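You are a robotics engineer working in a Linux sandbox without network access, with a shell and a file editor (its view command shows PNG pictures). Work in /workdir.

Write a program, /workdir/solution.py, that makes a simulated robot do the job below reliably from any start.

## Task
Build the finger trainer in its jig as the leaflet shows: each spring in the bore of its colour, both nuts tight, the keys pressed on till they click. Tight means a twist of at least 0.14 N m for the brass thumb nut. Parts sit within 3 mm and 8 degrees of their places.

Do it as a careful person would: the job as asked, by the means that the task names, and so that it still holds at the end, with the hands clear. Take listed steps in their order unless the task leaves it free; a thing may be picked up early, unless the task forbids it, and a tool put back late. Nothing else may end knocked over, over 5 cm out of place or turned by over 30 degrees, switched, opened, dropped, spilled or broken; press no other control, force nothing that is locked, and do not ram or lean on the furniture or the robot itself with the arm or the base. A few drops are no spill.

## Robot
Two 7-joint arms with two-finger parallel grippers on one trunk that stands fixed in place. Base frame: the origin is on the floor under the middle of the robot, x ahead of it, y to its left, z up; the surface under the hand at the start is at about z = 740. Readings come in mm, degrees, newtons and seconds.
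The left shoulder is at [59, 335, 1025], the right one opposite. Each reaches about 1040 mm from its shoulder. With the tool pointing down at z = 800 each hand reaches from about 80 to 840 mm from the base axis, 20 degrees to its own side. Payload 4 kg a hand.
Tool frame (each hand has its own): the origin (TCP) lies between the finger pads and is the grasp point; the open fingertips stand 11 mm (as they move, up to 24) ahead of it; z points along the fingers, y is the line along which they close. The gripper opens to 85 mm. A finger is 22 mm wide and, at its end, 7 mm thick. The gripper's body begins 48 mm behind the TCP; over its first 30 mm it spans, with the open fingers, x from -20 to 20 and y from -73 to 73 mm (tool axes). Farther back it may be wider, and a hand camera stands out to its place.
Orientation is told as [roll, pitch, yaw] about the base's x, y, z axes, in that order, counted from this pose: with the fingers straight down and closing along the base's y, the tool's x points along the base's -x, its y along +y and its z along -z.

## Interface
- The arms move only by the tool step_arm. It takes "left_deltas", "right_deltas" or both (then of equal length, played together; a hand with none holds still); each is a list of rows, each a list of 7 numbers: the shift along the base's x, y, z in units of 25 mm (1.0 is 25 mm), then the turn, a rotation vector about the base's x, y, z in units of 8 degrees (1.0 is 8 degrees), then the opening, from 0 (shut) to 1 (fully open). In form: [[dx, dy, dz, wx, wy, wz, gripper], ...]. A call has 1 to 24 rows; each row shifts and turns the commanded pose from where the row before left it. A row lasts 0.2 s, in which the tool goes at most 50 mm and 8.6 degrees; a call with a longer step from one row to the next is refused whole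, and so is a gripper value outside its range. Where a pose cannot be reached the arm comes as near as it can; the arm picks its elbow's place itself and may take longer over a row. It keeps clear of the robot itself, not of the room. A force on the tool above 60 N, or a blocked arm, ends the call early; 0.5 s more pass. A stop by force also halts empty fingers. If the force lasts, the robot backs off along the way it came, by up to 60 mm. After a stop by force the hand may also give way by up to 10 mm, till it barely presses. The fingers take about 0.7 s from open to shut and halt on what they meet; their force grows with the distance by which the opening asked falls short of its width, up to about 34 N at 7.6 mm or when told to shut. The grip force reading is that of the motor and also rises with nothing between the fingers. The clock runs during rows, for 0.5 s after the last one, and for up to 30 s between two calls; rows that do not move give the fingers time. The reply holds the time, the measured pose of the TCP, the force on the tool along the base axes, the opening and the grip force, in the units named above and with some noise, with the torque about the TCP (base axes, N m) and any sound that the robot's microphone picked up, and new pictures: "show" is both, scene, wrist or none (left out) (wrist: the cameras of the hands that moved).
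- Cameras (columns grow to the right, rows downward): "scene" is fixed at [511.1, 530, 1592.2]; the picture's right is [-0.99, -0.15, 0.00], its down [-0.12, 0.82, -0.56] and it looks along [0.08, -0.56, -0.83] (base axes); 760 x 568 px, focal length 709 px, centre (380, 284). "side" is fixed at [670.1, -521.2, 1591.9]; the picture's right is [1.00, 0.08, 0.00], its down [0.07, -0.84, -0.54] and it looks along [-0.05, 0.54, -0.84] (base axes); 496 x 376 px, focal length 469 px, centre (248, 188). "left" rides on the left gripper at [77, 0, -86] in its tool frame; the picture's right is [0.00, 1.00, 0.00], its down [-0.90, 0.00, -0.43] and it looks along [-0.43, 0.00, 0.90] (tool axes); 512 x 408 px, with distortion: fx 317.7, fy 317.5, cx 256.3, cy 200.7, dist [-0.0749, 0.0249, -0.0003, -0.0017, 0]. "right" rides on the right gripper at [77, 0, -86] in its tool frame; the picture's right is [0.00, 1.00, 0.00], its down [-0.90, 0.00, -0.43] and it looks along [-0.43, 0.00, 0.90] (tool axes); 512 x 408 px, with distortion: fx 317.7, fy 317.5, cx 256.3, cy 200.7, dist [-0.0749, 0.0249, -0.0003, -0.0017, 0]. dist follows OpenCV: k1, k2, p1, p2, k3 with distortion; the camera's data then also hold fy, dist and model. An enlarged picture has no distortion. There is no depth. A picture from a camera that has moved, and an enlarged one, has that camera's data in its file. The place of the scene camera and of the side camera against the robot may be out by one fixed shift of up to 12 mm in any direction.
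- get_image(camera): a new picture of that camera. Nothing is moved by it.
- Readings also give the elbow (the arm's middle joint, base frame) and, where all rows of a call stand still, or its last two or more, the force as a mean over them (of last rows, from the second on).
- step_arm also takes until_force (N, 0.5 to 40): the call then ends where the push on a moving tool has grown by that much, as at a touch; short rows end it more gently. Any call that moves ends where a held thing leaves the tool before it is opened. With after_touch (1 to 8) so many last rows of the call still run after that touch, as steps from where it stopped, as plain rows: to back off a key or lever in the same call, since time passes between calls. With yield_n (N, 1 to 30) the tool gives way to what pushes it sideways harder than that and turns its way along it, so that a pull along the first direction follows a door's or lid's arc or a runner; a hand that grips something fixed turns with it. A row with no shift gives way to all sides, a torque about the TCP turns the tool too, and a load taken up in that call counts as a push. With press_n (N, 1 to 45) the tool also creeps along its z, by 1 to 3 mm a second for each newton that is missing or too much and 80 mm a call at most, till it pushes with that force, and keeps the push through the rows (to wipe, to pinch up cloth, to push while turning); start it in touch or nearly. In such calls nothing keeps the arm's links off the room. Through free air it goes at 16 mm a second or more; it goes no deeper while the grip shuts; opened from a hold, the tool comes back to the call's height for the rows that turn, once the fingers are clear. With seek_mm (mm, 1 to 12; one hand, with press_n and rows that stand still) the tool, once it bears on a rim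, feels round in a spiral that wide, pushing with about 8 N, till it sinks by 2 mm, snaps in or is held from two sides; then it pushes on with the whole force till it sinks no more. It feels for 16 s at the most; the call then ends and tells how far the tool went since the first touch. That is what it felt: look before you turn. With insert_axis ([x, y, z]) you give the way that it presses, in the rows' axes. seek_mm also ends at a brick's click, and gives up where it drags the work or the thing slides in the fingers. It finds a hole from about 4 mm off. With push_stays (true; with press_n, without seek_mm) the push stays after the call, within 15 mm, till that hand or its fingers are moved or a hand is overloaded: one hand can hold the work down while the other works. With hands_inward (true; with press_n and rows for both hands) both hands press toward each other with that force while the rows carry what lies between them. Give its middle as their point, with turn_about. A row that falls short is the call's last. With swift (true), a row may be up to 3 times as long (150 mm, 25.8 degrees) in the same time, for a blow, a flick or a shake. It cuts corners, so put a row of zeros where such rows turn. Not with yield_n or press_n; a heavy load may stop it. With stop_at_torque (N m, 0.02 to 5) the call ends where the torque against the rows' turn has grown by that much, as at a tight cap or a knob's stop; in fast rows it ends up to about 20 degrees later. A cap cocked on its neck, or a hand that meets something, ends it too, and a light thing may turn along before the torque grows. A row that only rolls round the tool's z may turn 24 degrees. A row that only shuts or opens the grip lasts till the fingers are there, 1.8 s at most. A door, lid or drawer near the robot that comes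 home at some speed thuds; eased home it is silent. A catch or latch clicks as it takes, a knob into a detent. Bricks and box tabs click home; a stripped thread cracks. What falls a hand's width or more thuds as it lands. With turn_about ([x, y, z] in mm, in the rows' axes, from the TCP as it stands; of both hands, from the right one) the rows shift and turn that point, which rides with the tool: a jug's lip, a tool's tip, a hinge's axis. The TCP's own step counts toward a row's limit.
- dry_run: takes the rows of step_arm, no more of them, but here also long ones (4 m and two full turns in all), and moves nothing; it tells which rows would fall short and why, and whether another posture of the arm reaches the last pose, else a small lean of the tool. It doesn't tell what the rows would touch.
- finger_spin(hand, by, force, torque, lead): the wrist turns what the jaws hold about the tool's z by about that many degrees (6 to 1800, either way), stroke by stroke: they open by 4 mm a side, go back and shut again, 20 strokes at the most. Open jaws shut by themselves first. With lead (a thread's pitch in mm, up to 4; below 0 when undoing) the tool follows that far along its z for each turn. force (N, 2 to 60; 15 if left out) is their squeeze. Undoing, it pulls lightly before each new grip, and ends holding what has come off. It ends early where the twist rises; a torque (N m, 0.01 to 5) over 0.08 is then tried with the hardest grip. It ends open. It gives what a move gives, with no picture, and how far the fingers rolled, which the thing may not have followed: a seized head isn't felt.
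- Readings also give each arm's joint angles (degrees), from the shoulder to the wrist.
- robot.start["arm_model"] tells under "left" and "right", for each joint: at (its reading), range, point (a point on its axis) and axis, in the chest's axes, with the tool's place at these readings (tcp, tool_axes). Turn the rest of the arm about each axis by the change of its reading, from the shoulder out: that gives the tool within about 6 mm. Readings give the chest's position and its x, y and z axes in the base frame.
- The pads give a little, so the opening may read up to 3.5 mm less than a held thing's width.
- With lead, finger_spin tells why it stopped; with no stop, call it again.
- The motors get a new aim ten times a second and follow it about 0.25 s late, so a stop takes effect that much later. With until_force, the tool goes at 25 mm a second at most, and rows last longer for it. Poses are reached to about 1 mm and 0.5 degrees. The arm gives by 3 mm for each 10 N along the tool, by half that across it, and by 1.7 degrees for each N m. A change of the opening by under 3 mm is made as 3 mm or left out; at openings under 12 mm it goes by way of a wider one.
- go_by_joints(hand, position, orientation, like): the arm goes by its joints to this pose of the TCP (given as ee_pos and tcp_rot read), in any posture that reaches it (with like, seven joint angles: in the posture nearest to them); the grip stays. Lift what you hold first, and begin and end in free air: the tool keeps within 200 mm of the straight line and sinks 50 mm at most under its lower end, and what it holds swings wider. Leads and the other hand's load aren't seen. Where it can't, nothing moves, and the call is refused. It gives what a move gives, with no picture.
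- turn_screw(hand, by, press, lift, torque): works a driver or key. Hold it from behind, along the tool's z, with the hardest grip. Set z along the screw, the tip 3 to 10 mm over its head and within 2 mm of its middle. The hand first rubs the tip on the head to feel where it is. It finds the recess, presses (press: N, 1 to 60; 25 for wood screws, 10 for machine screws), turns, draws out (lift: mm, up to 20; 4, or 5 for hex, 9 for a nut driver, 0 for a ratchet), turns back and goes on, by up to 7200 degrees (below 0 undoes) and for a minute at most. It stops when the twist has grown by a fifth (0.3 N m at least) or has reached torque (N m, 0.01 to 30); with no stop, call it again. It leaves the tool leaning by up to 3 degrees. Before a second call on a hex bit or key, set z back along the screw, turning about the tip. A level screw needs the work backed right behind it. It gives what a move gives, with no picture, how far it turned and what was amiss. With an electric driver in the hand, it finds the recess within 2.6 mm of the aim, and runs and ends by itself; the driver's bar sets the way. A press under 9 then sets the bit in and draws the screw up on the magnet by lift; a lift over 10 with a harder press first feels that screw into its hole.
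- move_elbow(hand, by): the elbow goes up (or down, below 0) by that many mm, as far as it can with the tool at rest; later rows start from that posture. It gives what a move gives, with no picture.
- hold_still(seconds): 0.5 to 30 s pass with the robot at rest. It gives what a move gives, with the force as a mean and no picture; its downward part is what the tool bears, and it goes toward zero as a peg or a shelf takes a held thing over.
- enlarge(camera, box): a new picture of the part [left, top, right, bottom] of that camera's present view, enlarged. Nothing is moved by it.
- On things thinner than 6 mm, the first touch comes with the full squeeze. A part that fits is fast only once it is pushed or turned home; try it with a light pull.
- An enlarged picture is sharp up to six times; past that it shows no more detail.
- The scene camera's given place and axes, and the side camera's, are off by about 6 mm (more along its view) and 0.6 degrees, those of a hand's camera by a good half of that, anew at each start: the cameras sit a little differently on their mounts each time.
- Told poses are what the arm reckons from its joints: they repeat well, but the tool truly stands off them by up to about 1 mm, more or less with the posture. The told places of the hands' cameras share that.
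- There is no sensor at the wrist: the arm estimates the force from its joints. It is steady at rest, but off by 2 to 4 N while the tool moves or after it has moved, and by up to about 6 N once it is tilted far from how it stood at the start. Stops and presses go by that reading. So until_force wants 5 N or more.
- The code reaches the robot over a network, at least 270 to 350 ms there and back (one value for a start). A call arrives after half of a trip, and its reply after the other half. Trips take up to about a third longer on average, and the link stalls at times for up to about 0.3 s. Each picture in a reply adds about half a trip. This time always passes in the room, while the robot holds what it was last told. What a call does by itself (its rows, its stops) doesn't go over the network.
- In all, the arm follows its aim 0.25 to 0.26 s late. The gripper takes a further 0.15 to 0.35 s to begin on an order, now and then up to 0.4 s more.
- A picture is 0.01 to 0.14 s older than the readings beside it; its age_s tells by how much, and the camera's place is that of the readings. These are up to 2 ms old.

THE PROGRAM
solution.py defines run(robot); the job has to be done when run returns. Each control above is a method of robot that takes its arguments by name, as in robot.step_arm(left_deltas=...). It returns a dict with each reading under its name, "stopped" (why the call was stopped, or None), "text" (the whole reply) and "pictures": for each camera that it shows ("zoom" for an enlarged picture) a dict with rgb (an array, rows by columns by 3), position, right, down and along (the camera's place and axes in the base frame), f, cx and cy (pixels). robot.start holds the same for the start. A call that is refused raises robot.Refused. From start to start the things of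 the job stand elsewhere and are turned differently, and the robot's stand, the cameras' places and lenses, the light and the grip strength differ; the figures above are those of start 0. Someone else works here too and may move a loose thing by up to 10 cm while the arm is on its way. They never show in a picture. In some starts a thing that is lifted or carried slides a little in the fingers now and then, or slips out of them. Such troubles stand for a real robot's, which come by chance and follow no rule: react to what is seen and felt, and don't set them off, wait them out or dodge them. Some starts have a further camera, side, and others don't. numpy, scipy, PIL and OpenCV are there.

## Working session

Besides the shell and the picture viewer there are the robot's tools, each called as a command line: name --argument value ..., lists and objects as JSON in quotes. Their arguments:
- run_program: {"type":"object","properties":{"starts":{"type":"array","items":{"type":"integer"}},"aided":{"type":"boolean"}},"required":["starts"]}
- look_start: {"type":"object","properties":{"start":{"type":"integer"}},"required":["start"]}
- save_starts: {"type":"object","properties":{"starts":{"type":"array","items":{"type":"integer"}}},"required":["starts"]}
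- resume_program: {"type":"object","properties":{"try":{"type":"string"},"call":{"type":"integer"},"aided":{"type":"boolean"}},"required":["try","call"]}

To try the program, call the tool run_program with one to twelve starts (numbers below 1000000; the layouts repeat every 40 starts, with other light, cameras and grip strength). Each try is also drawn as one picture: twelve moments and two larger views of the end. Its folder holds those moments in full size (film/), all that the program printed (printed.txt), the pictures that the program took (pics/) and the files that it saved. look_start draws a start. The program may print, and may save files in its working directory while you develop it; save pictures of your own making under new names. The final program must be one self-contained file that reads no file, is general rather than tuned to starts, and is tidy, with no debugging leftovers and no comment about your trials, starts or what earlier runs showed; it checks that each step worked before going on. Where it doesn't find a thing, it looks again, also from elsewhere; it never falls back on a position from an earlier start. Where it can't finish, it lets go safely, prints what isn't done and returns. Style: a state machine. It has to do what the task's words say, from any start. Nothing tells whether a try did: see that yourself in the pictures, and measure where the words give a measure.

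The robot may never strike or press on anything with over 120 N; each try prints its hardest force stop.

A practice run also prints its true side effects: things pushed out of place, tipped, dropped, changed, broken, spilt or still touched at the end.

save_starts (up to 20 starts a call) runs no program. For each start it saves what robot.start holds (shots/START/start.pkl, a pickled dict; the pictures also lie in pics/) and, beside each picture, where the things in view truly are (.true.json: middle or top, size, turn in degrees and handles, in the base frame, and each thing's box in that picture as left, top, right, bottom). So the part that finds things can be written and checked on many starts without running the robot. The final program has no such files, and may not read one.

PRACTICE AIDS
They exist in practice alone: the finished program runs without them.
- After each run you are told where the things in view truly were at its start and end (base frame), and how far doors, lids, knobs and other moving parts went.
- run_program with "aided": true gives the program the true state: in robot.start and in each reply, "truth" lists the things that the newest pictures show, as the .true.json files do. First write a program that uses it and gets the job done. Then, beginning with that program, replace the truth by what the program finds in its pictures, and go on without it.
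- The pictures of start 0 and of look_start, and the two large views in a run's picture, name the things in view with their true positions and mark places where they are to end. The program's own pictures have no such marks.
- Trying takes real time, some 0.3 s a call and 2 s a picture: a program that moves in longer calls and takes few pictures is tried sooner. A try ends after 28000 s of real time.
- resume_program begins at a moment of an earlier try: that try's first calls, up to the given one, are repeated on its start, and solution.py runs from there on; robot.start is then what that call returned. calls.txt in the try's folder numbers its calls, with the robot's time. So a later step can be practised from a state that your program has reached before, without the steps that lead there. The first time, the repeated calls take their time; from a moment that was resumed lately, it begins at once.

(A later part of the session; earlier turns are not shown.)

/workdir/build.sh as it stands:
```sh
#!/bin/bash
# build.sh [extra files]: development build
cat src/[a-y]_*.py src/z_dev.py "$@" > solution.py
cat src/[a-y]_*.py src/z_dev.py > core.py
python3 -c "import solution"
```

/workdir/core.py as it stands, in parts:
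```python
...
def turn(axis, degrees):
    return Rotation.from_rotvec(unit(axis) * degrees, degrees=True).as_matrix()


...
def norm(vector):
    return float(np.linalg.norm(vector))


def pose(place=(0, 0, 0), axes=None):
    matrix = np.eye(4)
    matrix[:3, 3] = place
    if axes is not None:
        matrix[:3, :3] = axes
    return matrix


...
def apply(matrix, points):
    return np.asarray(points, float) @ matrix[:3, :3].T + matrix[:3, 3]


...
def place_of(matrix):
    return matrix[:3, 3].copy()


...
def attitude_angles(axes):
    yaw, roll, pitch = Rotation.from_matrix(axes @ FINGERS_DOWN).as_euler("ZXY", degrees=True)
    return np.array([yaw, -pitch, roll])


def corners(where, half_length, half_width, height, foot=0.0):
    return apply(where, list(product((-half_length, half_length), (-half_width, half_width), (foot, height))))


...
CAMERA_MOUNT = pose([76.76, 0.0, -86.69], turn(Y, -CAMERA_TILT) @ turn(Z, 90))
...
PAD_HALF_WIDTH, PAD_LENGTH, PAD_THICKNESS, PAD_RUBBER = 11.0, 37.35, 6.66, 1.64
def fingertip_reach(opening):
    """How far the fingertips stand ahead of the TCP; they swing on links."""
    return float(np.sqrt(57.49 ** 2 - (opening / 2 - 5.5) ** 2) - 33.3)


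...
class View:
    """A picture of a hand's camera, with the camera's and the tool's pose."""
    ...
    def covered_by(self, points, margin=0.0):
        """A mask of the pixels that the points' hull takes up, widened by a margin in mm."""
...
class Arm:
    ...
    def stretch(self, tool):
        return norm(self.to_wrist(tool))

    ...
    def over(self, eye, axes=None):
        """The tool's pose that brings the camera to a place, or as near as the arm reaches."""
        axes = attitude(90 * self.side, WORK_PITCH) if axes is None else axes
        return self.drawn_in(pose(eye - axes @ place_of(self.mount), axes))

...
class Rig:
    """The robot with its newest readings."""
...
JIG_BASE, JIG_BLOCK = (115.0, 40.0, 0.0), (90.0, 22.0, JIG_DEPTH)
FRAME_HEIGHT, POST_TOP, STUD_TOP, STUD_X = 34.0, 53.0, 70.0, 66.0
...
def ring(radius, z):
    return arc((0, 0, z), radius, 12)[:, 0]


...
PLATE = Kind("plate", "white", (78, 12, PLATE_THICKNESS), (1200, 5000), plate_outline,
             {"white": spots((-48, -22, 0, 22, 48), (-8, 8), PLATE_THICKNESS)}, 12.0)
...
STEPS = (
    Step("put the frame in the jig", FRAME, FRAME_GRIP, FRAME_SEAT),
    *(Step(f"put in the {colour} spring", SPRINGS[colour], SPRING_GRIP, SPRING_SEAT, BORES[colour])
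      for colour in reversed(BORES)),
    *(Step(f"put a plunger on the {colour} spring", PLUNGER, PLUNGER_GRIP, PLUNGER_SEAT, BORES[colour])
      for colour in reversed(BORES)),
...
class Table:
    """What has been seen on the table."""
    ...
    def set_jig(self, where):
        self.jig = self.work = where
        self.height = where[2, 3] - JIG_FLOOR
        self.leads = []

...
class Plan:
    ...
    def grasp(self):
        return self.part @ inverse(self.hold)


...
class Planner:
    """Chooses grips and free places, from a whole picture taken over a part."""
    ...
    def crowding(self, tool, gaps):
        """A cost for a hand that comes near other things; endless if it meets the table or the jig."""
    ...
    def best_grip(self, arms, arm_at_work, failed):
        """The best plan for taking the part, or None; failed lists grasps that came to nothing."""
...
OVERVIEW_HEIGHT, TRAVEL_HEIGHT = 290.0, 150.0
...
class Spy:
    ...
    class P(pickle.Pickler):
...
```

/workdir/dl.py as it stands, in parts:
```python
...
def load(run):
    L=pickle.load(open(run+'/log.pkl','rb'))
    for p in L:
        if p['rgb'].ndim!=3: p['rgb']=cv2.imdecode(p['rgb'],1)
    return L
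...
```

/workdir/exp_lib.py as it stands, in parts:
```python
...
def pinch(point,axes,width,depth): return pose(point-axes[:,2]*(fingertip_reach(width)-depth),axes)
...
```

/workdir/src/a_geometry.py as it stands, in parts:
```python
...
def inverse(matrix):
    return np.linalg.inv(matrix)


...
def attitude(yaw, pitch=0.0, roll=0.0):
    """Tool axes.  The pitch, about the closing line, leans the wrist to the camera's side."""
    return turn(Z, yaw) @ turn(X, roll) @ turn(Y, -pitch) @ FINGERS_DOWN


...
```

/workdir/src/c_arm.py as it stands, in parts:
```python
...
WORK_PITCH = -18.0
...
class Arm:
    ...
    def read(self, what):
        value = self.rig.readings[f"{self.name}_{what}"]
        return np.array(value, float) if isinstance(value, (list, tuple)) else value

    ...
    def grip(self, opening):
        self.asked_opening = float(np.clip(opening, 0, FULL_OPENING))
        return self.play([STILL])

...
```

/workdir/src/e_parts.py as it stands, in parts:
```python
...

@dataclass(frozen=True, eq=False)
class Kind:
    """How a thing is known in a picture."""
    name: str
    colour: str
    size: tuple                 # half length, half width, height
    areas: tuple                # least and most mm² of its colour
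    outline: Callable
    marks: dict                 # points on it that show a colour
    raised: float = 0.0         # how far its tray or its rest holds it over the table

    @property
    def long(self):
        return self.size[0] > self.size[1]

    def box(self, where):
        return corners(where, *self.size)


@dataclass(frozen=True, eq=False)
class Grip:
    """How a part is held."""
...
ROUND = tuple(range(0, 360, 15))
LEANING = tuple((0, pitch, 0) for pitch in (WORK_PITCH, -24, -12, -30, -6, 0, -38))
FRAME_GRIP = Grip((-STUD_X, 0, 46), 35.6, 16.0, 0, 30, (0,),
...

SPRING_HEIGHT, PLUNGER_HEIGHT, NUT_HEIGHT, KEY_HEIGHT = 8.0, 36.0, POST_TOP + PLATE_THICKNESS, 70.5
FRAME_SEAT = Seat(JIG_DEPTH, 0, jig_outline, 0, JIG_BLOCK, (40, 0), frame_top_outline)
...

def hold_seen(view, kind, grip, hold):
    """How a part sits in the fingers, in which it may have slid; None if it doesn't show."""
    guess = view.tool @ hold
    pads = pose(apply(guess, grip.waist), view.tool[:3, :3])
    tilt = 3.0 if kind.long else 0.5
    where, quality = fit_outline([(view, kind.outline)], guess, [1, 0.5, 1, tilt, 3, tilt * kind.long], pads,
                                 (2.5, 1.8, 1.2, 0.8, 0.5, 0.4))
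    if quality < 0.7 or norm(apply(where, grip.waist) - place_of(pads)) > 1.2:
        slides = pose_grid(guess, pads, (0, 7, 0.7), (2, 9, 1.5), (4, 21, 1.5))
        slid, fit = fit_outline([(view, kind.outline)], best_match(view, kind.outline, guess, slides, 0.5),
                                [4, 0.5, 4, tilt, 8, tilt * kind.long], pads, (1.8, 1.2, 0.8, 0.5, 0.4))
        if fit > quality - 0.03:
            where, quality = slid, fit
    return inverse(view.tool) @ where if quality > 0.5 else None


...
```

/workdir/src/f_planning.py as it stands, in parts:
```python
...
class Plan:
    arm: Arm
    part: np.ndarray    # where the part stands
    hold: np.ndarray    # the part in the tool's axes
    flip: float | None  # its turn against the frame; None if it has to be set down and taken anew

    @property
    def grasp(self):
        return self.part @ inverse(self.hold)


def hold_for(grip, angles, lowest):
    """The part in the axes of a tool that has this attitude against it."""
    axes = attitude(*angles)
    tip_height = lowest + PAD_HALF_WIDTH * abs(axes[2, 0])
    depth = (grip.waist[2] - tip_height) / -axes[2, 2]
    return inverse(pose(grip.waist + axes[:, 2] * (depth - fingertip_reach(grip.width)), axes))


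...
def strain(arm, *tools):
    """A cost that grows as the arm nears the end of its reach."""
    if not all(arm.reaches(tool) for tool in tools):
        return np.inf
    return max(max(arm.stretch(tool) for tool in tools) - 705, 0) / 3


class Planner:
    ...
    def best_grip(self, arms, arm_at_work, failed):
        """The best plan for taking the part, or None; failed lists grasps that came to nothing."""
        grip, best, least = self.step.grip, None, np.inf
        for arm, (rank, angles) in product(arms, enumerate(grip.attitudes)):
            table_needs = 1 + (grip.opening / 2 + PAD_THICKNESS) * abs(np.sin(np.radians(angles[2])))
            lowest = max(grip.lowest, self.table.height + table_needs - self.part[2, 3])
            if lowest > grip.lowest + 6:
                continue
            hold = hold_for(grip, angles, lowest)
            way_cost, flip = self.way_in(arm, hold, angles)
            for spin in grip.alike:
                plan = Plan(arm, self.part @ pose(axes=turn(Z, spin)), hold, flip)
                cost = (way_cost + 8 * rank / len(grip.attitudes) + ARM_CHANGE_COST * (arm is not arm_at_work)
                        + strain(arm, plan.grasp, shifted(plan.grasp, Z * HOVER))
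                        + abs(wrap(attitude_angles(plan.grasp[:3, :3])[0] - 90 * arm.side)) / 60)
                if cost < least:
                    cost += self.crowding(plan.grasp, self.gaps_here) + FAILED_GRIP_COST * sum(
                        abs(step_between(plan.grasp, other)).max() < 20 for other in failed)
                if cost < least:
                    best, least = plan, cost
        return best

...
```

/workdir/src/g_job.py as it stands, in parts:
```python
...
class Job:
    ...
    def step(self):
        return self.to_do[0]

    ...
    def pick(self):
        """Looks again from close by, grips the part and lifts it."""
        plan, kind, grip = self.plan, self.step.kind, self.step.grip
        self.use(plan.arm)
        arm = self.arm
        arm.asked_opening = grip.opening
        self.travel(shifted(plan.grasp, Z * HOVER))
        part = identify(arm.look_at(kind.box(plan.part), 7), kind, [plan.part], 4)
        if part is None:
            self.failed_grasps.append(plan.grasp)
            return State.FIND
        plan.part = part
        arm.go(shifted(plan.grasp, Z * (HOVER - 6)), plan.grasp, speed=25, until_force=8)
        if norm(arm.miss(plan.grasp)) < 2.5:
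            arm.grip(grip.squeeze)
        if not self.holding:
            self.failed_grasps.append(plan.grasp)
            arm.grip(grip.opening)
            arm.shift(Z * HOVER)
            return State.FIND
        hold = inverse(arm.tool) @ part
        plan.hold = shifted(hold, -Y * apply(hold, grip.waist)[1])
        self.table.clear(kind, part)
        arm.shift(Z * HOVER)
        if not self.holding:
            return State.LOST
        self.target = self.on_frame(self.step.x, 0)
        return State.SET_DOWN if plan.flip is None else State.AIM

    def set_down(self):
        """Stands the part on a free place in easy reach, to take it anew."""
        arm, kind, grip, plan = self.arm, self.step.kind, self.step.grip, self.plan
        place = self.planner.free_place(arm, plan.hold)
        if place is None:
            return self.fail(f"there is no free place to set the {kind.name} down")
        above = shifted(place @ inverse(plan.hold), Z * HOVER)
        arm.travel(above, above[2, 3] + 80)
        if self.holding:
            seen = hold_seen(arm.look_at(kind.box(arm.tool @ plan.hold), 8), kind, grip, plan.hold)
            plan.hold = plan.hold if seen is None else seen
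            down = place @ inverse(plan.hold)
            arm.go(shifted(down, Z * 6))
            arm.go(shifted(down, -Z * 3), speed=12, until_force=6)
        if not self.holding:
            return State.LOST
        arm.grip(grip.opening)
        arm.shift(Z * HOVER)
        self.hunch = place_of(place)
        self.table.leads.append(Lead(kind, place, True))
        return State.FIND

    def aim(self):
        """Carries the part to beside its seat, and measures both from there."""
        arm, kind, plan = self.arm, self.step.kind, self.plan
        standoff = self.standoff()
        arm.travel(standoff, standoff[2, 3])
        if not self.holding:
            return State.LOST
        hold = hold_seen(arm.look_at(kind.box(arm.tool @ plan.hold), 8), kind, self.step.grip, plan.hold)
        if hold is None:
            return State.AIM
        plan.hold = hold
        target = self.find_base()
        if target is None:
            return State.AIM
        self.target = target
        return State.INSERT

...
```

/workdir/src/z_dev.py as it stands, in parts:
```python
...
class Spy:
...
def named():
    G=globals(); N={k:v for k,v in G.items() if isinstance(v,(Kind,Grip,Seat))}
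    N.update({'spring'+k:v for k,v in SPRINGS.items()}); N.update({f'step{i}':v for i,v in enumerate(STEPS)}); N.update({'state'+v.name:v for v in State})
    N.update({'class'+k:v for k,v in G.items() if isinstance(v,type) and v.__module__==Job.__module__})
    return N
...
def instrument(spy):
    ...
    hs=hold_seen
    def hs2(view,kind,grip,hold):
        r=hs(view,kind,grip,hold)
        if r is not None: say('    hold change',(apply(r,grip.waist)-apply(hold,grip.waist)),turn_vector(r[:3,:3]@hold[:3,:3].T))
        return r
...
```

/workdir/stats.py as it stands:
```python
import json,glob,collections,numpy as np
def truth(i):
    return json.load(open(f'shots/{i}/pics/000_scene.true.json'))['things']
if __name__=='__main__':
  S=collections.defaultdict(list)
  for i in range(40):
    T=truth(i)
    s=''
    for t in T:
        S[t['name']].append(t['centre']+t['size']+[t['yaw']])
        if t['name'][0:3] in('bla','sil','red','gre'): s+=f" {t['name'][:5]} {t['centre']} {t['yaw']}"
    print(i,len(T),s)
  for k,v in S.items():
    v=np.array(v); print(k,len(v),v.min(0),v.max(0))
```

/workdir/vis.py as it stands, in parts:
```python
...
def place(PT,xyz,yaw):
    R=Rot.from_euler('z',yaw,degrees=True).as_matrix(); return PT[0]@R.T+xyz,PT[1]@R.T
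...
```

```bash
cd /workdir && cat > t5.py <<'EOF'
from core import *
import stats,pickle,time,collections,sys
class Fake:
    def __init__(s,i): s.start=pickle.load(open(f'shots/{i}/start.pkl','rb'))
def fakeview(arm,place,things):
    tool=arm.over([place[0],place[1]+25*arm.side,740+OVERVIEW_HEIGHT]); cam=tool@CAMERA_MOUNT
    p=dict(arm.lens); p.update(position=cam[:3,3],right=cam[:3,0],down=cam[:3,1],along=cam[:3,2],rgb=np.full((408,512,3),(120,150,180),np.uint8))
    v=View(p,CAMERA_MOUNT,30); im=p['rgb'].copy()
    for pts in things:
        if norm(pts.mean(0)[:2]-np.array(place[:2]))<260: im[v.covered_by(pts)]=(30,150,150)
    p['rgb']=im; v=View(p,CAMERA_MOUNT,30); v.mat=np.log(np.array([124,154,184.])); return v
def shape(t):
    T=pose([*t['centre'][:2],t['foot_top_z'][0]],turn(Z,t['yaw'])); a,b,h=t['size']
    return corners(T,a/2,b/2,h) if a>50 else apply(T,np.r_[ring(a/2,0),ring(a/2,h)])
if __name__=='__main__':
  C=collections.Counter(); t0=time.time()
  for i in range(40):
    rig=Rig(Fake(i)); T=stats.truth(i); tb=Table(); tb.set_jig(pose([700,0,750],turn(Z,-90))); arm=rig.left; s=''
    left=list(T)
    for st in STEPS:
        if st.tighten: continue
        c=[t for t in left if st.kind.name in t['name']]
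        if not c: continue
        t=min(c,key=lambda t:norm(np.array(t['centre'][:2])-[700,0])); P=pose([*t['centre'][:2],t['foot_top_z'][0]],turn(Z,t['yaw']*st.kind.long))
        if P[1,3]*arm.side<-20: arm=rig.left if P[1,3]>0 else rig.right
        v=fakeview(arm,place_of(P),[shape(x) for x in left]+[corners(tb.jig,*JIG_BASE,-10)]); left.remove(t)
        pl=Planner(tb,v,st,P); plan=pl.best_grip(rig.arms,arm,[])
        if plan is None: s+=f" NONE:{st.kind.name}{t['centre'][:2]}"; continue
        arm=plan.arm; a=attitude_angles(plan.grasp[:3,:3]).round(); cr=pl.crowding(plan.grasp,pl.gaps_here)
        C[st.kind.name[-6:],arm.name[0],a[1]]+=1
        if plan.flip is None or cr>3 or st.kind is PLATE or arm.stretch(plan.grasp)>718: s+=f" {st.kind.name[-6:]}{t['centre'][:2]} {arm.name[0]}{a} {'STAGE' if plan.flip is None else ''} c{cr:.0f} s{arm.stretch(plan.grasp):.0f};"
    print(i,s)
  print(sorted((k[0],k[1],int(k[2]),n) for k,n in C.items()),time.time()-t0)
EOF
python3 t5.py
```

```text
0  plate[797.0, -35.0] r[-79. -28.  18.]  c1 s690;
1  plate[861.0, -123.0] r[-95. -28.  18.]  c0 s702;
2  plate[849.0, -107.0] r[122. -18. -21.]  c0 s689; key[674.0, -131.0] r[-90. -24.   0.]  c6 s619;
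3  NONE:plate[773.0, -55.0]
4  plate[811.0, -159.0] r[121. -28.  -5.]  c0 s715; key[766.0, -50.0] r[180. -18.   0.]  c3 s670;
5  plate[826.0, -163.0] r[-73. -18.  21.]  c0 s691;
6  plate[797.0, -126.0] r[-107.  -28.    0.]  c0 s694;
7  plate[792.0, -164.0] r[-106.  -28.    0.]  c0 s692;
8  plate[803.0, -109.0] r[-107.  -28.    0.]  c0 s703;
9  plate[819.0, -23.0] r[-105.  -28.    9.]  c0 s697;
10  plate[835.0, -63.0] r[-100.  -28.   12.]  c0 s702;
11  plate[798.0, -125.0] r[-92. -18.   9.]  c0 s696;
12  plate[832.0, -148.0] r[-71. -18.  21.]  c0 s702;
13  plate[812.0, -116.0] r[-86. -18.  12.]  c0 s705;
14  plate[812.0, -139.0] r[-61. -18.  21.]  c0 s706;
15  plate[800.0, -84.0] r[-88. -18.  12.]  c0 s696;
16  plate[792.0, -187.0] r[-79. -18.   9.]  c0 s705; key[650.0, -99.0] r[180. -30.   0.]  c4 s485;
17  plate[791.0, -119.0] r[-94. -28.   5.]  c0 s698;
18  plate[793.0, -65.0] r[-111.  -28.    0.]  c1 s689;
19  plate[828.0, -158.0] r[-96. -18.  12.]  c0 s700;
20  plate[809.0, -29.0] r[-71. -18.  21.]  c0 s696;
21  plate[810.0, -159.0] r[-91. -28.   9.]  c0 s703;
22  plate[816.0, -48.0] r[-114.  -28.    5.]  c0 s690;
23  plate[795.0, -116.0] r[-87. -18.   9.]  c0 s702;
24  plate[813.0, -132.0] r[-103.  -28.    5.]  c0 s697;
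25  plate[803.0, -155.0] r[-82. -18.  12.]  c0 s697;
26  plate[808.0, -159.0] r[-104.  -18.    5.]  c0 s702;
27  plate[802.0, -171.0] r[-76. -18.  15.]  c0 s691;
28  plate[837.0, -99.0] r[-111.  -28.    5.]  c0 s706;
29  plate[816.0, -85.0] r[-93. -28.  12.]  c0 s696;
30  plate[778.0, -144.0] r[-94. -18.   5.]  c0 s691;
31  plate[800.0, -66.0] r[-110.  -28.    0.]  c0 s700;
32  plate[807.0, -121.0] r[-67. -18.  18.]  c0 s704;
33  plate[831.0, -39.0] r[-93. -28.  15.]  c0 s703;
34  plate[800.0, -173.0] r[-95. -28.   5.]  c0 s702;
35  plate[821.0, -50.0] r[-70. -18.  21.]  c0 s708;
36  plate[800.0, -55.0] r[-106.  -28.    5.]  c0 s688;
37  plate[811.0, -90.0] r[-97. -28.   9.]  c0 s696;
38  plate[807.0, -97.0] r[-91. -28.   9.]  c0 s704;
39  plate[803.0, -132.0] r[-104.  -18.    5.]  c0 s702;
[('frame', 'l', -30, 2), ('frame', 'l', -22, 38), ('key', 'r', -30, 1), ('key', 'r', -24, 9), ('key', 'r', -18, 150), ('lunger', 'l', -24, 14), ('lunger', 'l', -18, 146), ('nut', 'r', -24, 40), ('nut', 'r', -18, 40), ('plate', 'r', -28, 21), ('plate', 'r', -18, 18), ('spring', 'l', -18, 160)] 42.86910653114319
```

```bash
cd /workdir && python3 - <<'EOF'
p='src/e_parts.py'; s=open(p).read()
a=s.index('@dataclass(frozen=True, eq=False)\nclass Grip'); b=s.index('@dataclass(frozen=True, eq=False)\nclass Seat')
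s=s[:a]+'''@dataclass(frozen=True, eq=False)
class Pinch:
    """One way of setting the fingers on a part."""
    angles: tuple       # the tool's attitude against the part
    x: float            # where along the part
    cost: float


@dataclass(frozen=True, eq=False)
class Grip:
    """How a part is held."""
    waist: float        # the height that comes between the pads
    lowest: float       # the height of the pads' lowest corner
    width: float        # as the jaws read it
    squeeze: float      # the opening asked for
    opening: float      # on the way to it
    alike: tuple        # turns about its upright that leave it the same
    pinches: tuple


'''+s[b:]
a=s.index('LEANING = '); b=s.index('SPRING_HEIGHT, PLUNGER_HEIGHT')
s=s[:a]+'''LEANING = tuple(Pinch((0, pitch, 0), 0, abs(pitch - WORK_PITCH) / 4) for pitch in (-18, -24, -12, -30, -6, 0, -38))
BY_POST = tuple(Pinch((side + yaw, pitch, 0), -STUD_X, abs(yaw) / 5 - pitch / 4)
                for yaw, pitch, side in product((0, 15, -15), (-22, -30, -38), (90, -90)))
BY_EDGES = tuple(Pinch((0, pitch, side * roll), x, roll / 2 - pitch / 5 + abs(x) / 6) for roll, pitch, side, x
                 in product((0, 5, 9, 12, 15, 18, 21), (-18, -28), (1, -1), (0, 25, -25)))
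FRAME_GRIP = Grip(46, 35.6, 16.0, 0, 30, (0,), BY_POST)
SPRING_GRIP = Grip(33, 26.8, 12.7, 9, 28, ROUND, LEANING)
PLUNGER_GRIP = Grip(34, 25.5, 7.6, 0, 24, ROUND, LEANING)
PLATE_GRIP = Grip(3, -4.0, 24.5, 0, 37, (0, 180), BY_EDGES)
NUT_GRIP = Grip(17, 8.5, 18.2, 0, 32, ROUND, LEANING)
KEY_GRIP = Grip(7, 1.6, 18.8, 0, 32, ROUND, LEANING)

'''+s[b:]
s=s.replace('''def hold_seen(view, kind, grip, hold):''','''def hold_seen(view, kind, waist, hold):''').replace("apply(guess, grip.waist)","apply(guess, waist)").replace("apply(where, grip.waist)","apply(where, waist)")
open(p,'w').write(s)

p='src/f_planning.py'; s=open(p).read()
s=s.replace('''    hold: np.ndarray    # the part in the tool's axes
''','''    waist: np.ndarray   # its point between the pads
    hold: np.ndarray    # the part in the tool's axes
''')
s=s.replace('''def hold_for(grip, angles, lowest):
    """The part in the axes of a tool that has this attitude against it."""
    axes = attitude(*angles)
    tip_height = lowest + PAD_HALF_WIDTH * abs(axes[2, 0])
    depth = (grip.waist[2] - tip_height) / -axes[2, 2]
    return inverse(pose(grip.waist + axes[:, 2] * (depth - fingertip_reach(grip.width)), axes))
''','''def pinching(point, axes, lowest, width):
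    """The tool's pose with a point between its pads, and their lowest corner at a height."""
    depth = (point[2] - lowest - PAD_HALF_WIDTH * abs(axes[2, 0])) / -axes[2, 2]
    return pose(point + axes[:, 2] * (depth - fingertip_reach(width)), axes)
''')
s=s.replace("- 705, 0) / 3","- 710, 0) / 3")
s=s.replace('''for arm, (rank, angles) in product(arms, enumerate(grip.attitudes)):
            table''','''for arm, pinch in product(arms, grip.pinches):
            angles, waist = pinch.angles, np.array([pinch.x, 0, grip.waist])
            table''')
s=s.replace("hold = hold_for(grip, angles, lowest)","hold = inverse(pinching(waist, attitude(*angles), lowest, grip.width))")
s=s.replace("turn(Z, spin)), hold, flip)","turn(Z, spin)), waist, hold, flip)")
s=s.replace("8 * rank / len(grip.attitudes)","pinch.cost")
open(p,'w').write(s)
p='src/g_job.py'; s=open(p).read()
s=s.replace("apply(hold, grip.waist)","apply(hold, plan.waist)").replace("kind, grip, plan.hold)","kind, plan.waist, plan.hold)").replace("kind, self.step.grip, plan.hold)","kind, plan.waist, plan.hold)")
open(p,'w').write(s)
p='src/z_dev.py'; s=open(p).read()
s=s.replace("def hs2(view,kind,grip,hold)","def hs2(view,kind,waist,hold)").replace("hs(view,kind,grip,hold)","hs(view,kind,waist,hold)").replace("grip.waist","waist").replace("(Kind,Grip,Seat)","(Kind,Grip,Seat,Pinch)")
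open(p,'w').write(s)
EOF
sed -i 's/ c{cr:.0f}/ x{plan.waist[0]:.0f} c{cr:.0f}/' t5.py; ./build.sh && python3 t5.py
```

```text
0  plate[797.0, -35.0] r[-79. -18.  12.]  x0 c0 s719;
1  plate[861.0, -123.0] r[-95. -18.  18.]  x0 c0 s708;
2  plate[849.0, -107.0] r[122. -18. -18.]  x0 c0 s705; key[674.0, -131.0] r[-90. -18.   0.]  x0 c8 s624;
3  plate[773.0, -55.0] r[-99. -28.   0.]  x25 c11 s693;
4  plate[811.0, -159.0] r[121. -28.  -5.]  x0 c0 s715; key[766.0, -50.0] r[180. -18.   0.]  x0 c3 s670;
5  plate[826.0, -163.0] r[-73. -18.  18.]  x0 c0 s707;
6  plate[797.0, -126.0] r[-107.  -28.    0.]  x0 c0 s694;
7  plate[792.0, -164.0] r[-106.  -18.    0.]  x0 c0 s711;
8  plate[803.0, -109.0] r[-107.  -28.    0.]  x0 c0 s703;
9  plate[819.0, -23.0] r[-105.  -28.    9.]  x0 c0 s697;
10  plate[835.0, -63.0] r[-100.  -18.   15.]  x0 c0 s704;
11  plate[798.0, -125.0] r[-92. -18.   9.]  x0 c0 s696;
12  plate[832.0, -148.0] r[-71. -18.  21.]  x0 c0 s702;
13  plate[812.0, -116.0] r[-86. -18.  12.]  x0 c0 s705;
14  plate[812.0, -139.0] r[-61. -18.  21.]  x0 c0 s706;
15  plate[800.0, -84.0] r[-88. -18.  12.]  x0 c0 s696;
16  plate[792.0, -187.0] r[-79. -18.   9.]  x0 c0 s705; key[650.0, -99.0] r[180. -30.   0.]  x0 c4 s485;
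17  plate[791.0, -119.0] r[-94. -18.   5.]  x0 c0 s708;
18  plate[793.0, -65.0] r[-111.  -28.    0.]  x0 c1 s689;
19  plate[828.0, -158.0] r[-96. -18.  12.]  x0 c0 s700;
20  plate[809.0, -29.0] r[-71. -18.  18.]  x0 c0 s712;
21  plate[810.0, -159.0] r[-91. -18.   9.]  x0 c0 s705;
22  plate[816.0, -48.0] r[-114.  -28.    0.]  x0 c0 s711;
23  plate[795.0, -116.0] r[-87. -18.   9.]  x0 c0 s702;
24  plate[813.0, -132.0] r[-103.  -28.    5.]  x0 c0 s697;
25  plate[803.0, -155.0] r[-82. -18.  12.]  x0 c0 s697;
26  plate[808.0, -159.0] r[-104.  -18.    5.]  x0 c0 s702;
27  plate[802.0, -171.0] r[-76. -18.  12.]  x0 c0 s707;
28  plate[837.0, -99.0] r[-111.  -28.    5.]  x0 c0 s706;
29  plate[816.0, -85.0] r[-93. -18.  12.]  x0 c0 s705;
30  plate[778.0, -144.0] r[-94. -28.   0.]  x0 c1 s708;
31  plate[800.0, -66.0] r[-110.  -28.    0.]  x0 c0 s700;
32  plate[807.0, -121.0] r[-67. -18.  18.]  x0 c0 s704;
33  plate[831.0, -39.0] r[-93. -18.  18.]  x0 c0 s699;
34  plate[800.0, -173.0] r[-95. -18.   5.]  x0 c0 s709;
35  plate[821.0, -50.0] r[-70. -18.  21.]  x0 c0 s708;
36  plate[800.0, -55.0] r[-106.  -28.    0.]  x0 c0 s711;
37  plate[811.0, -90.0] r[-97. -18.   9.]  x0 c0 s709;
38  plate[807.0, -97.0] r[-91. -18.   9.]  x0 c0 s711;
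39  plate[803.0, -132.0] r[-104.  -28.    0.]  x0 c0 s708;
[('frame', 'l', -30, 2), ('frame', 'l', -22, 38), ('key', 'r', -30, 1), ('key', 'r', -24, 1), ('key', 'r', -18, 158), ('lunger', 'l', -18, 160), ('nut', 'r', -24, 40), ('nut', 'r', -18, 40), ('plate', 'r', -28, 13), ('plate', 'r', -18, 27), ('spring', 'l', -18, 160)] 46.09769153594971
```

run_program --starts '[0,1,2]' --aided true

```text
start 0: the program ran to its end; ended at 241 s after 151 calls; force stops 0; side effects: trainer frame is still touched; picture: runs/014_start0/film.png
truly, at the start (base frame, mm): black trainer frame middle [807.0, 170.0, 775.0], turned -91.0 degrees; silver guide plate middle [797.0, -35.0, 755.0], turned -79.0 degrees; yellow spring middle [628.0, 204.0, 776.0], turned -74.0 degrees; white plunger middle [549.0, 286.0, 765.0], turned -74.0 degrees; red spring middle [601.0, 300.0, 776.0], turned -74.0 degrees; white plunger middle [562.0, 238.0, 765.0], turned -74.0 degrees; green spring middle [642.0, 156.0, 776.0], turned -74.0 degrees; white plunger middle [576.0, 190.0, 765.0], turned -74.0 degrees; blue spring middle [614.0, 252.0, 776.0], turned -74.0 degrees; white plunger middle [590.0, 141.0, 765.0], turned -74.0 degrees; teal finger key middle [596.0, -106.0, 747.0], turned -119.0 degrees; teal finger key middle [558.0, -187.0, 747.0], turned -97.0 degrees; teal finger key middle [665.0, -162.0, 747.0], turned -90.0 degrees; teal finger key middle [787.0, -161.0, 747.0], turned -117.0 degrees; brass thumb nut middle [769.0, -230.0, 752.0], turned -82.0 degrees; brass thumb nut middle [739.0, -288.0, 752.0], turned -107.0 degrees
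truly, at the end (base frame, mm): black trainer frame middle [413.0, 342.0, 923.0], turned 175.0 degrees; silver guide plate middle [797.0, -35.0, 755.0], turned -79.0 degrees; yellow spring middle [628.0, 204.0, 776.0], turned -74.0 degrees; white plunger middle [549.0, 286.0, 765.0], turned -74.0 degrees; red spring middle [601.0, 300.0, 776.0], turned -74.0 degrees; white plunger middle [562.0, 238.0, 765.0], turned -74.0 degrees; green spring middle [642.0, 156.0, 776.0], turned -74.0 degrees; white plunger middle [576.0, 190.0, 765.0], turned -74.0 degrees; blue spring middle [614.0, 252.0, 776.0], turned -74.0 degrees; white plunger middle [590.0, 141.0, 765.0], turned -74.0 degrees; teal finger key middle [596.0, -106.0, 747.0], turned -119.0 degrees; teal finger key middle [558.0, -187.0, 747.0], turned -97.0 degrees; teal finger key middle [665.0, -162.0, 747.0], turned -90.0 degrees; teal finger key middle [787.0, -161.0, 747.0], turned -117.0 degrees; brass thumb nut middle [769.0, -230.0, 752.0], turned -82.0 degrees; brass thumb nut middle [739.0, -288.0, 752.0], turned -107.0 degrees
Stopped: too many tries to aim. Not done: put the frame in the jig; put in the blue spring; put in the green spring; put in the red spring; put in the yellow spring; put a plunger on the blue spring; put a plunger on the green spring; put a plunger on the red spring; put a plunger on the yellow spring; put on the guide plate; put on the nut at the square end; put on the nut at the round end; tighten the nut at the square end; tighten the nut at the round end; press on the key over the yellow spring; press on the key over the red spring; press on the key over the green spring; press on the key over the blue spring
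0:FIND>FIND@17 0:INSERT>AIM@43 0:INSERT>AIM@56 0:INSERT>AIM@69 0:INSERT>AIM@79 0:INSERT>AIM@92 0:INSERT>AIM@105 0:INSERT>AIM@117 0:INSERT>AIM@130 0:INSERT>AIM@139 0:INSERT>AIM@150 | sim 241s real 265s calls 151

start 1: the program ran to its end; ended at 159 s after 100 calls; force stops 0; side effects: none; picture: runs/014_start1/film.png
truly, at the start (base frame, mm): black trainer frame middle [816.0, 66.0, 775.0], turned -94.0 degrees; silver guide plate middle [861.0, -123.0, 755.0], turned -95.0 degrees; yellow spring middle [703.0, 231.0, 776.0], turned -51.0 degrees; white plunger middle [599.0, 276.0, 765.0], turned -51.0 degrees; red spring middle [641.0, 310.0, 776.0], turned -51.0 degrees; white plunger middle [630.0, 237.0, 765.0], turned -51.0 degrees; green spring middle [735.0, 192.0, 776.0], turned -51.0 degrees; white plunger middle [661.0, 198.0, 765.0], turned -51.0 degrees; blue spring middle [672.0, 270.0, 776.0], turned -51.0 degrees; white plunger middle [692.0, 159.0, 765.0], turned -51.0 degrees; teal finger key middle [670.0, -182.0, 747.0], turned -75.0 degrees; teal finger key middle [581.0, -123.0, 747.0], turned -69.0 degrees; teal finger key middle [646.0, -57.0, 747.0], turned -101.0 degrees; teal finger key middle [797.0, -212.0, 747.0], turned -75.0 degrees; brass thumb nut middle [535.0, -237.0, 752.0], turned -67.0 degrees; brass thumb nut middle [771.0, -340.0, 752.0], turned -112.0 degrees
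truly, at the end (base frame, mm): black trainer frame middle [700.0, -12.0, 793.0], turned -90.0 degrees; silver guide plate middle [861.0, -123.0, 755.0], turned -95.0 degrees; yellow spring middle [703.0, 231.0, 776.0], turned -51.0 degrees; white plunger middle [599.0, 276.0, 765.0], turned -51.0 degrees; red spring middle [641.0, 310.0, 776.0], turned -51.0 degrees; white plunger middle [630.0, 237.0, 765.0], turned -51.0 degrees; green spring middle [735.0, 192.0, 776.0], turned -51.0 degrees; white plunger middle [661.0, 198.0, 765.0], turned -51.0 degrees; blue spring middle [672.0, 270.0, 776.0], turned -51.0 degrees; white plunger middle [692.0, 159.0, 765.0], turned -51.0 degrees; teal finger key middle [670.0, -182.0, 747.0], turned -75.0 degrees; teal finger key middle [581.0, -123.0, 747.0], turned -69.0 degrees; teal finger key middle [646.0, -57.0, 747.0], turned -101.0 degrees; teal finger key middle [797.0, -212.0, 747.0], turned -75.0 degrees; brass thumb nut middle [535.0, -237.0, 752.0], turned -67.0 degrees; brass thumb nut middle [771.0, -340.0, 752.0], turned -112.0 degrees
Stopped: the frame is nowhere to be seen. Not done: put the frame in the jig; put in the blue spring; put in the green spring; put in the red spring; put in the yellow spring; put a plunger on the blue spring; put a plunger on the green spring; put a plunger on the red spring; put a plunger on the yellow spring; put on the guide plate; put on the nut at the square end; put on the nut at the round end; tighten the nut at the square end; tighten the nut at the round end; press on the key over the yellow spring; press on the key over the red spring; press on the key over the green spring; press on the key over the blue spring
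0:FIND>FIND@17 0:CHECK>CHECK@38 0:CHECK>CHECK@41 0:CHECK>CHECK@44 0:CHECK>CHECK@47 0:CHECK>LOST@49 | sim 158s real 144s calls 100

start 2: the program ran to its end; ended at 160 s after 99 calls; force stops 0; side effects: none; picture: runs/014_start2/film.png
truly, at the start (base frame, mm): black trainer frame middle [801.0, 72.0, 775.0], turned -121.0 degrees; silver guide plate middle [849.0, -107.0, 755.0], turned -58.0 degrees; yellow spring middle [617.0, 152.0, 776.0], turned -111.0 degrees; white plunger middle [602.0, 264.0, 765.0], turned -111.0 degrees; red spring middle [653.0, 245.0, 776.0], turned -111.0 degrees; white plunger middle [584.0, 218.0, 765.0], turned -111.0 degrees; green spring middle [599.0, 105.0, 776.0], turned -111.0 degrees; white plunger middle [566.0, 171.0, 765.0], turned -111.0 degrees; blue spring middle [635.0, 198.0, 776.0], turned -111.0 degrees; white plunger middle [548.0, 125.0, 765.0], turned -111.0 degrees; teal finger key middle [638.0, -126.0, 747.0], turned -88.0 degrees; teal finger key middle [556.0, -236.0, 747.0], turned -76.0 degrees; teal finger key middle [674.0, -131.0, 747.0], turned -89.0 degrees; teal finger key middle [739.0, -241.0, 747.0], turned -120.0 degrees; brass thumb nut middle [571.0, -192.0, 752.0], turned -75.0 degrees; brass thumb nut middle [729.0, -307.0, 752.0], turned -124.0 degrees
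truly, at the end (base frame, mm): black trainer frame middle [700.0, -12.0, 793.0], turned -90.0 degrees; silver guide plate middle [849.0, -107.0, 755.0], turned -58.0 degrees; yellow spring middle [617.0, 152.0, 776.0], turned -111.0 degrees; white plunger middle [602.0, 264.0, 765.0], turned -111.0 degrees; red spring middle [653.0, 245.0, 776.0], turned -111.0 degrees; white plunger middle [584.0, 218.0, 765.0], turned -111.0 degrees; green spring middle [599.0, 105.0, 776.0], turned -111.0 degrees; white plunger middle [566.0, 171.0, 765.0], turned -111.0 degrees; blue spring middle [635.0, 198.0, 776.0], turned -111.0 degrees; white plunger middle [548.0, 125.0, 765.0], turned -111.0 degrees; teal finger key middle [638.0, -126.0, 747.0], turned -88.0 degrees; teal finger key middle [556.0, -236.0, 747.0], turned -76.0 degrees; teal finger key middle [674.0, -131.0, 747.0], turned -89.0 degrees; teal finger key middle [739.0, -241.0, 747.0], turned -120.0 degrees; brass thumb nut middle [571.0, -192.0, 752.0], turned -75.0 degrees; brass thumb nut middle [729.0, -307.0, 752.0], turned -124.0 degrees
Stopped: the frame is nowhere to be seen. Not done: put the frame in the jig; put in the blue spring; put in the green spring; put in the red spring; put in the yellow spring; put a plunger on the blue spring; put a plunger on the green spring; put a plunger on the red spring; put a plunger on the yellow spring; put on the guide plate; put on the nut at the square end; put on the nut at the round end; tighten the nut at the square end; tighten the nut at the round end; press on the key over the yellow spring; press on the key over the red spring; press on the key over the green spring; press on the key over the blue spring
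0:FIND>FIND@17 0:CHECK>CHECK@38 0:CHECK>CHECK@41 0:CHECK>CHECK@44 0:CHECK>LOST@46 0:FIND>FIND@85 | sim 160s real 146s calls 99
```

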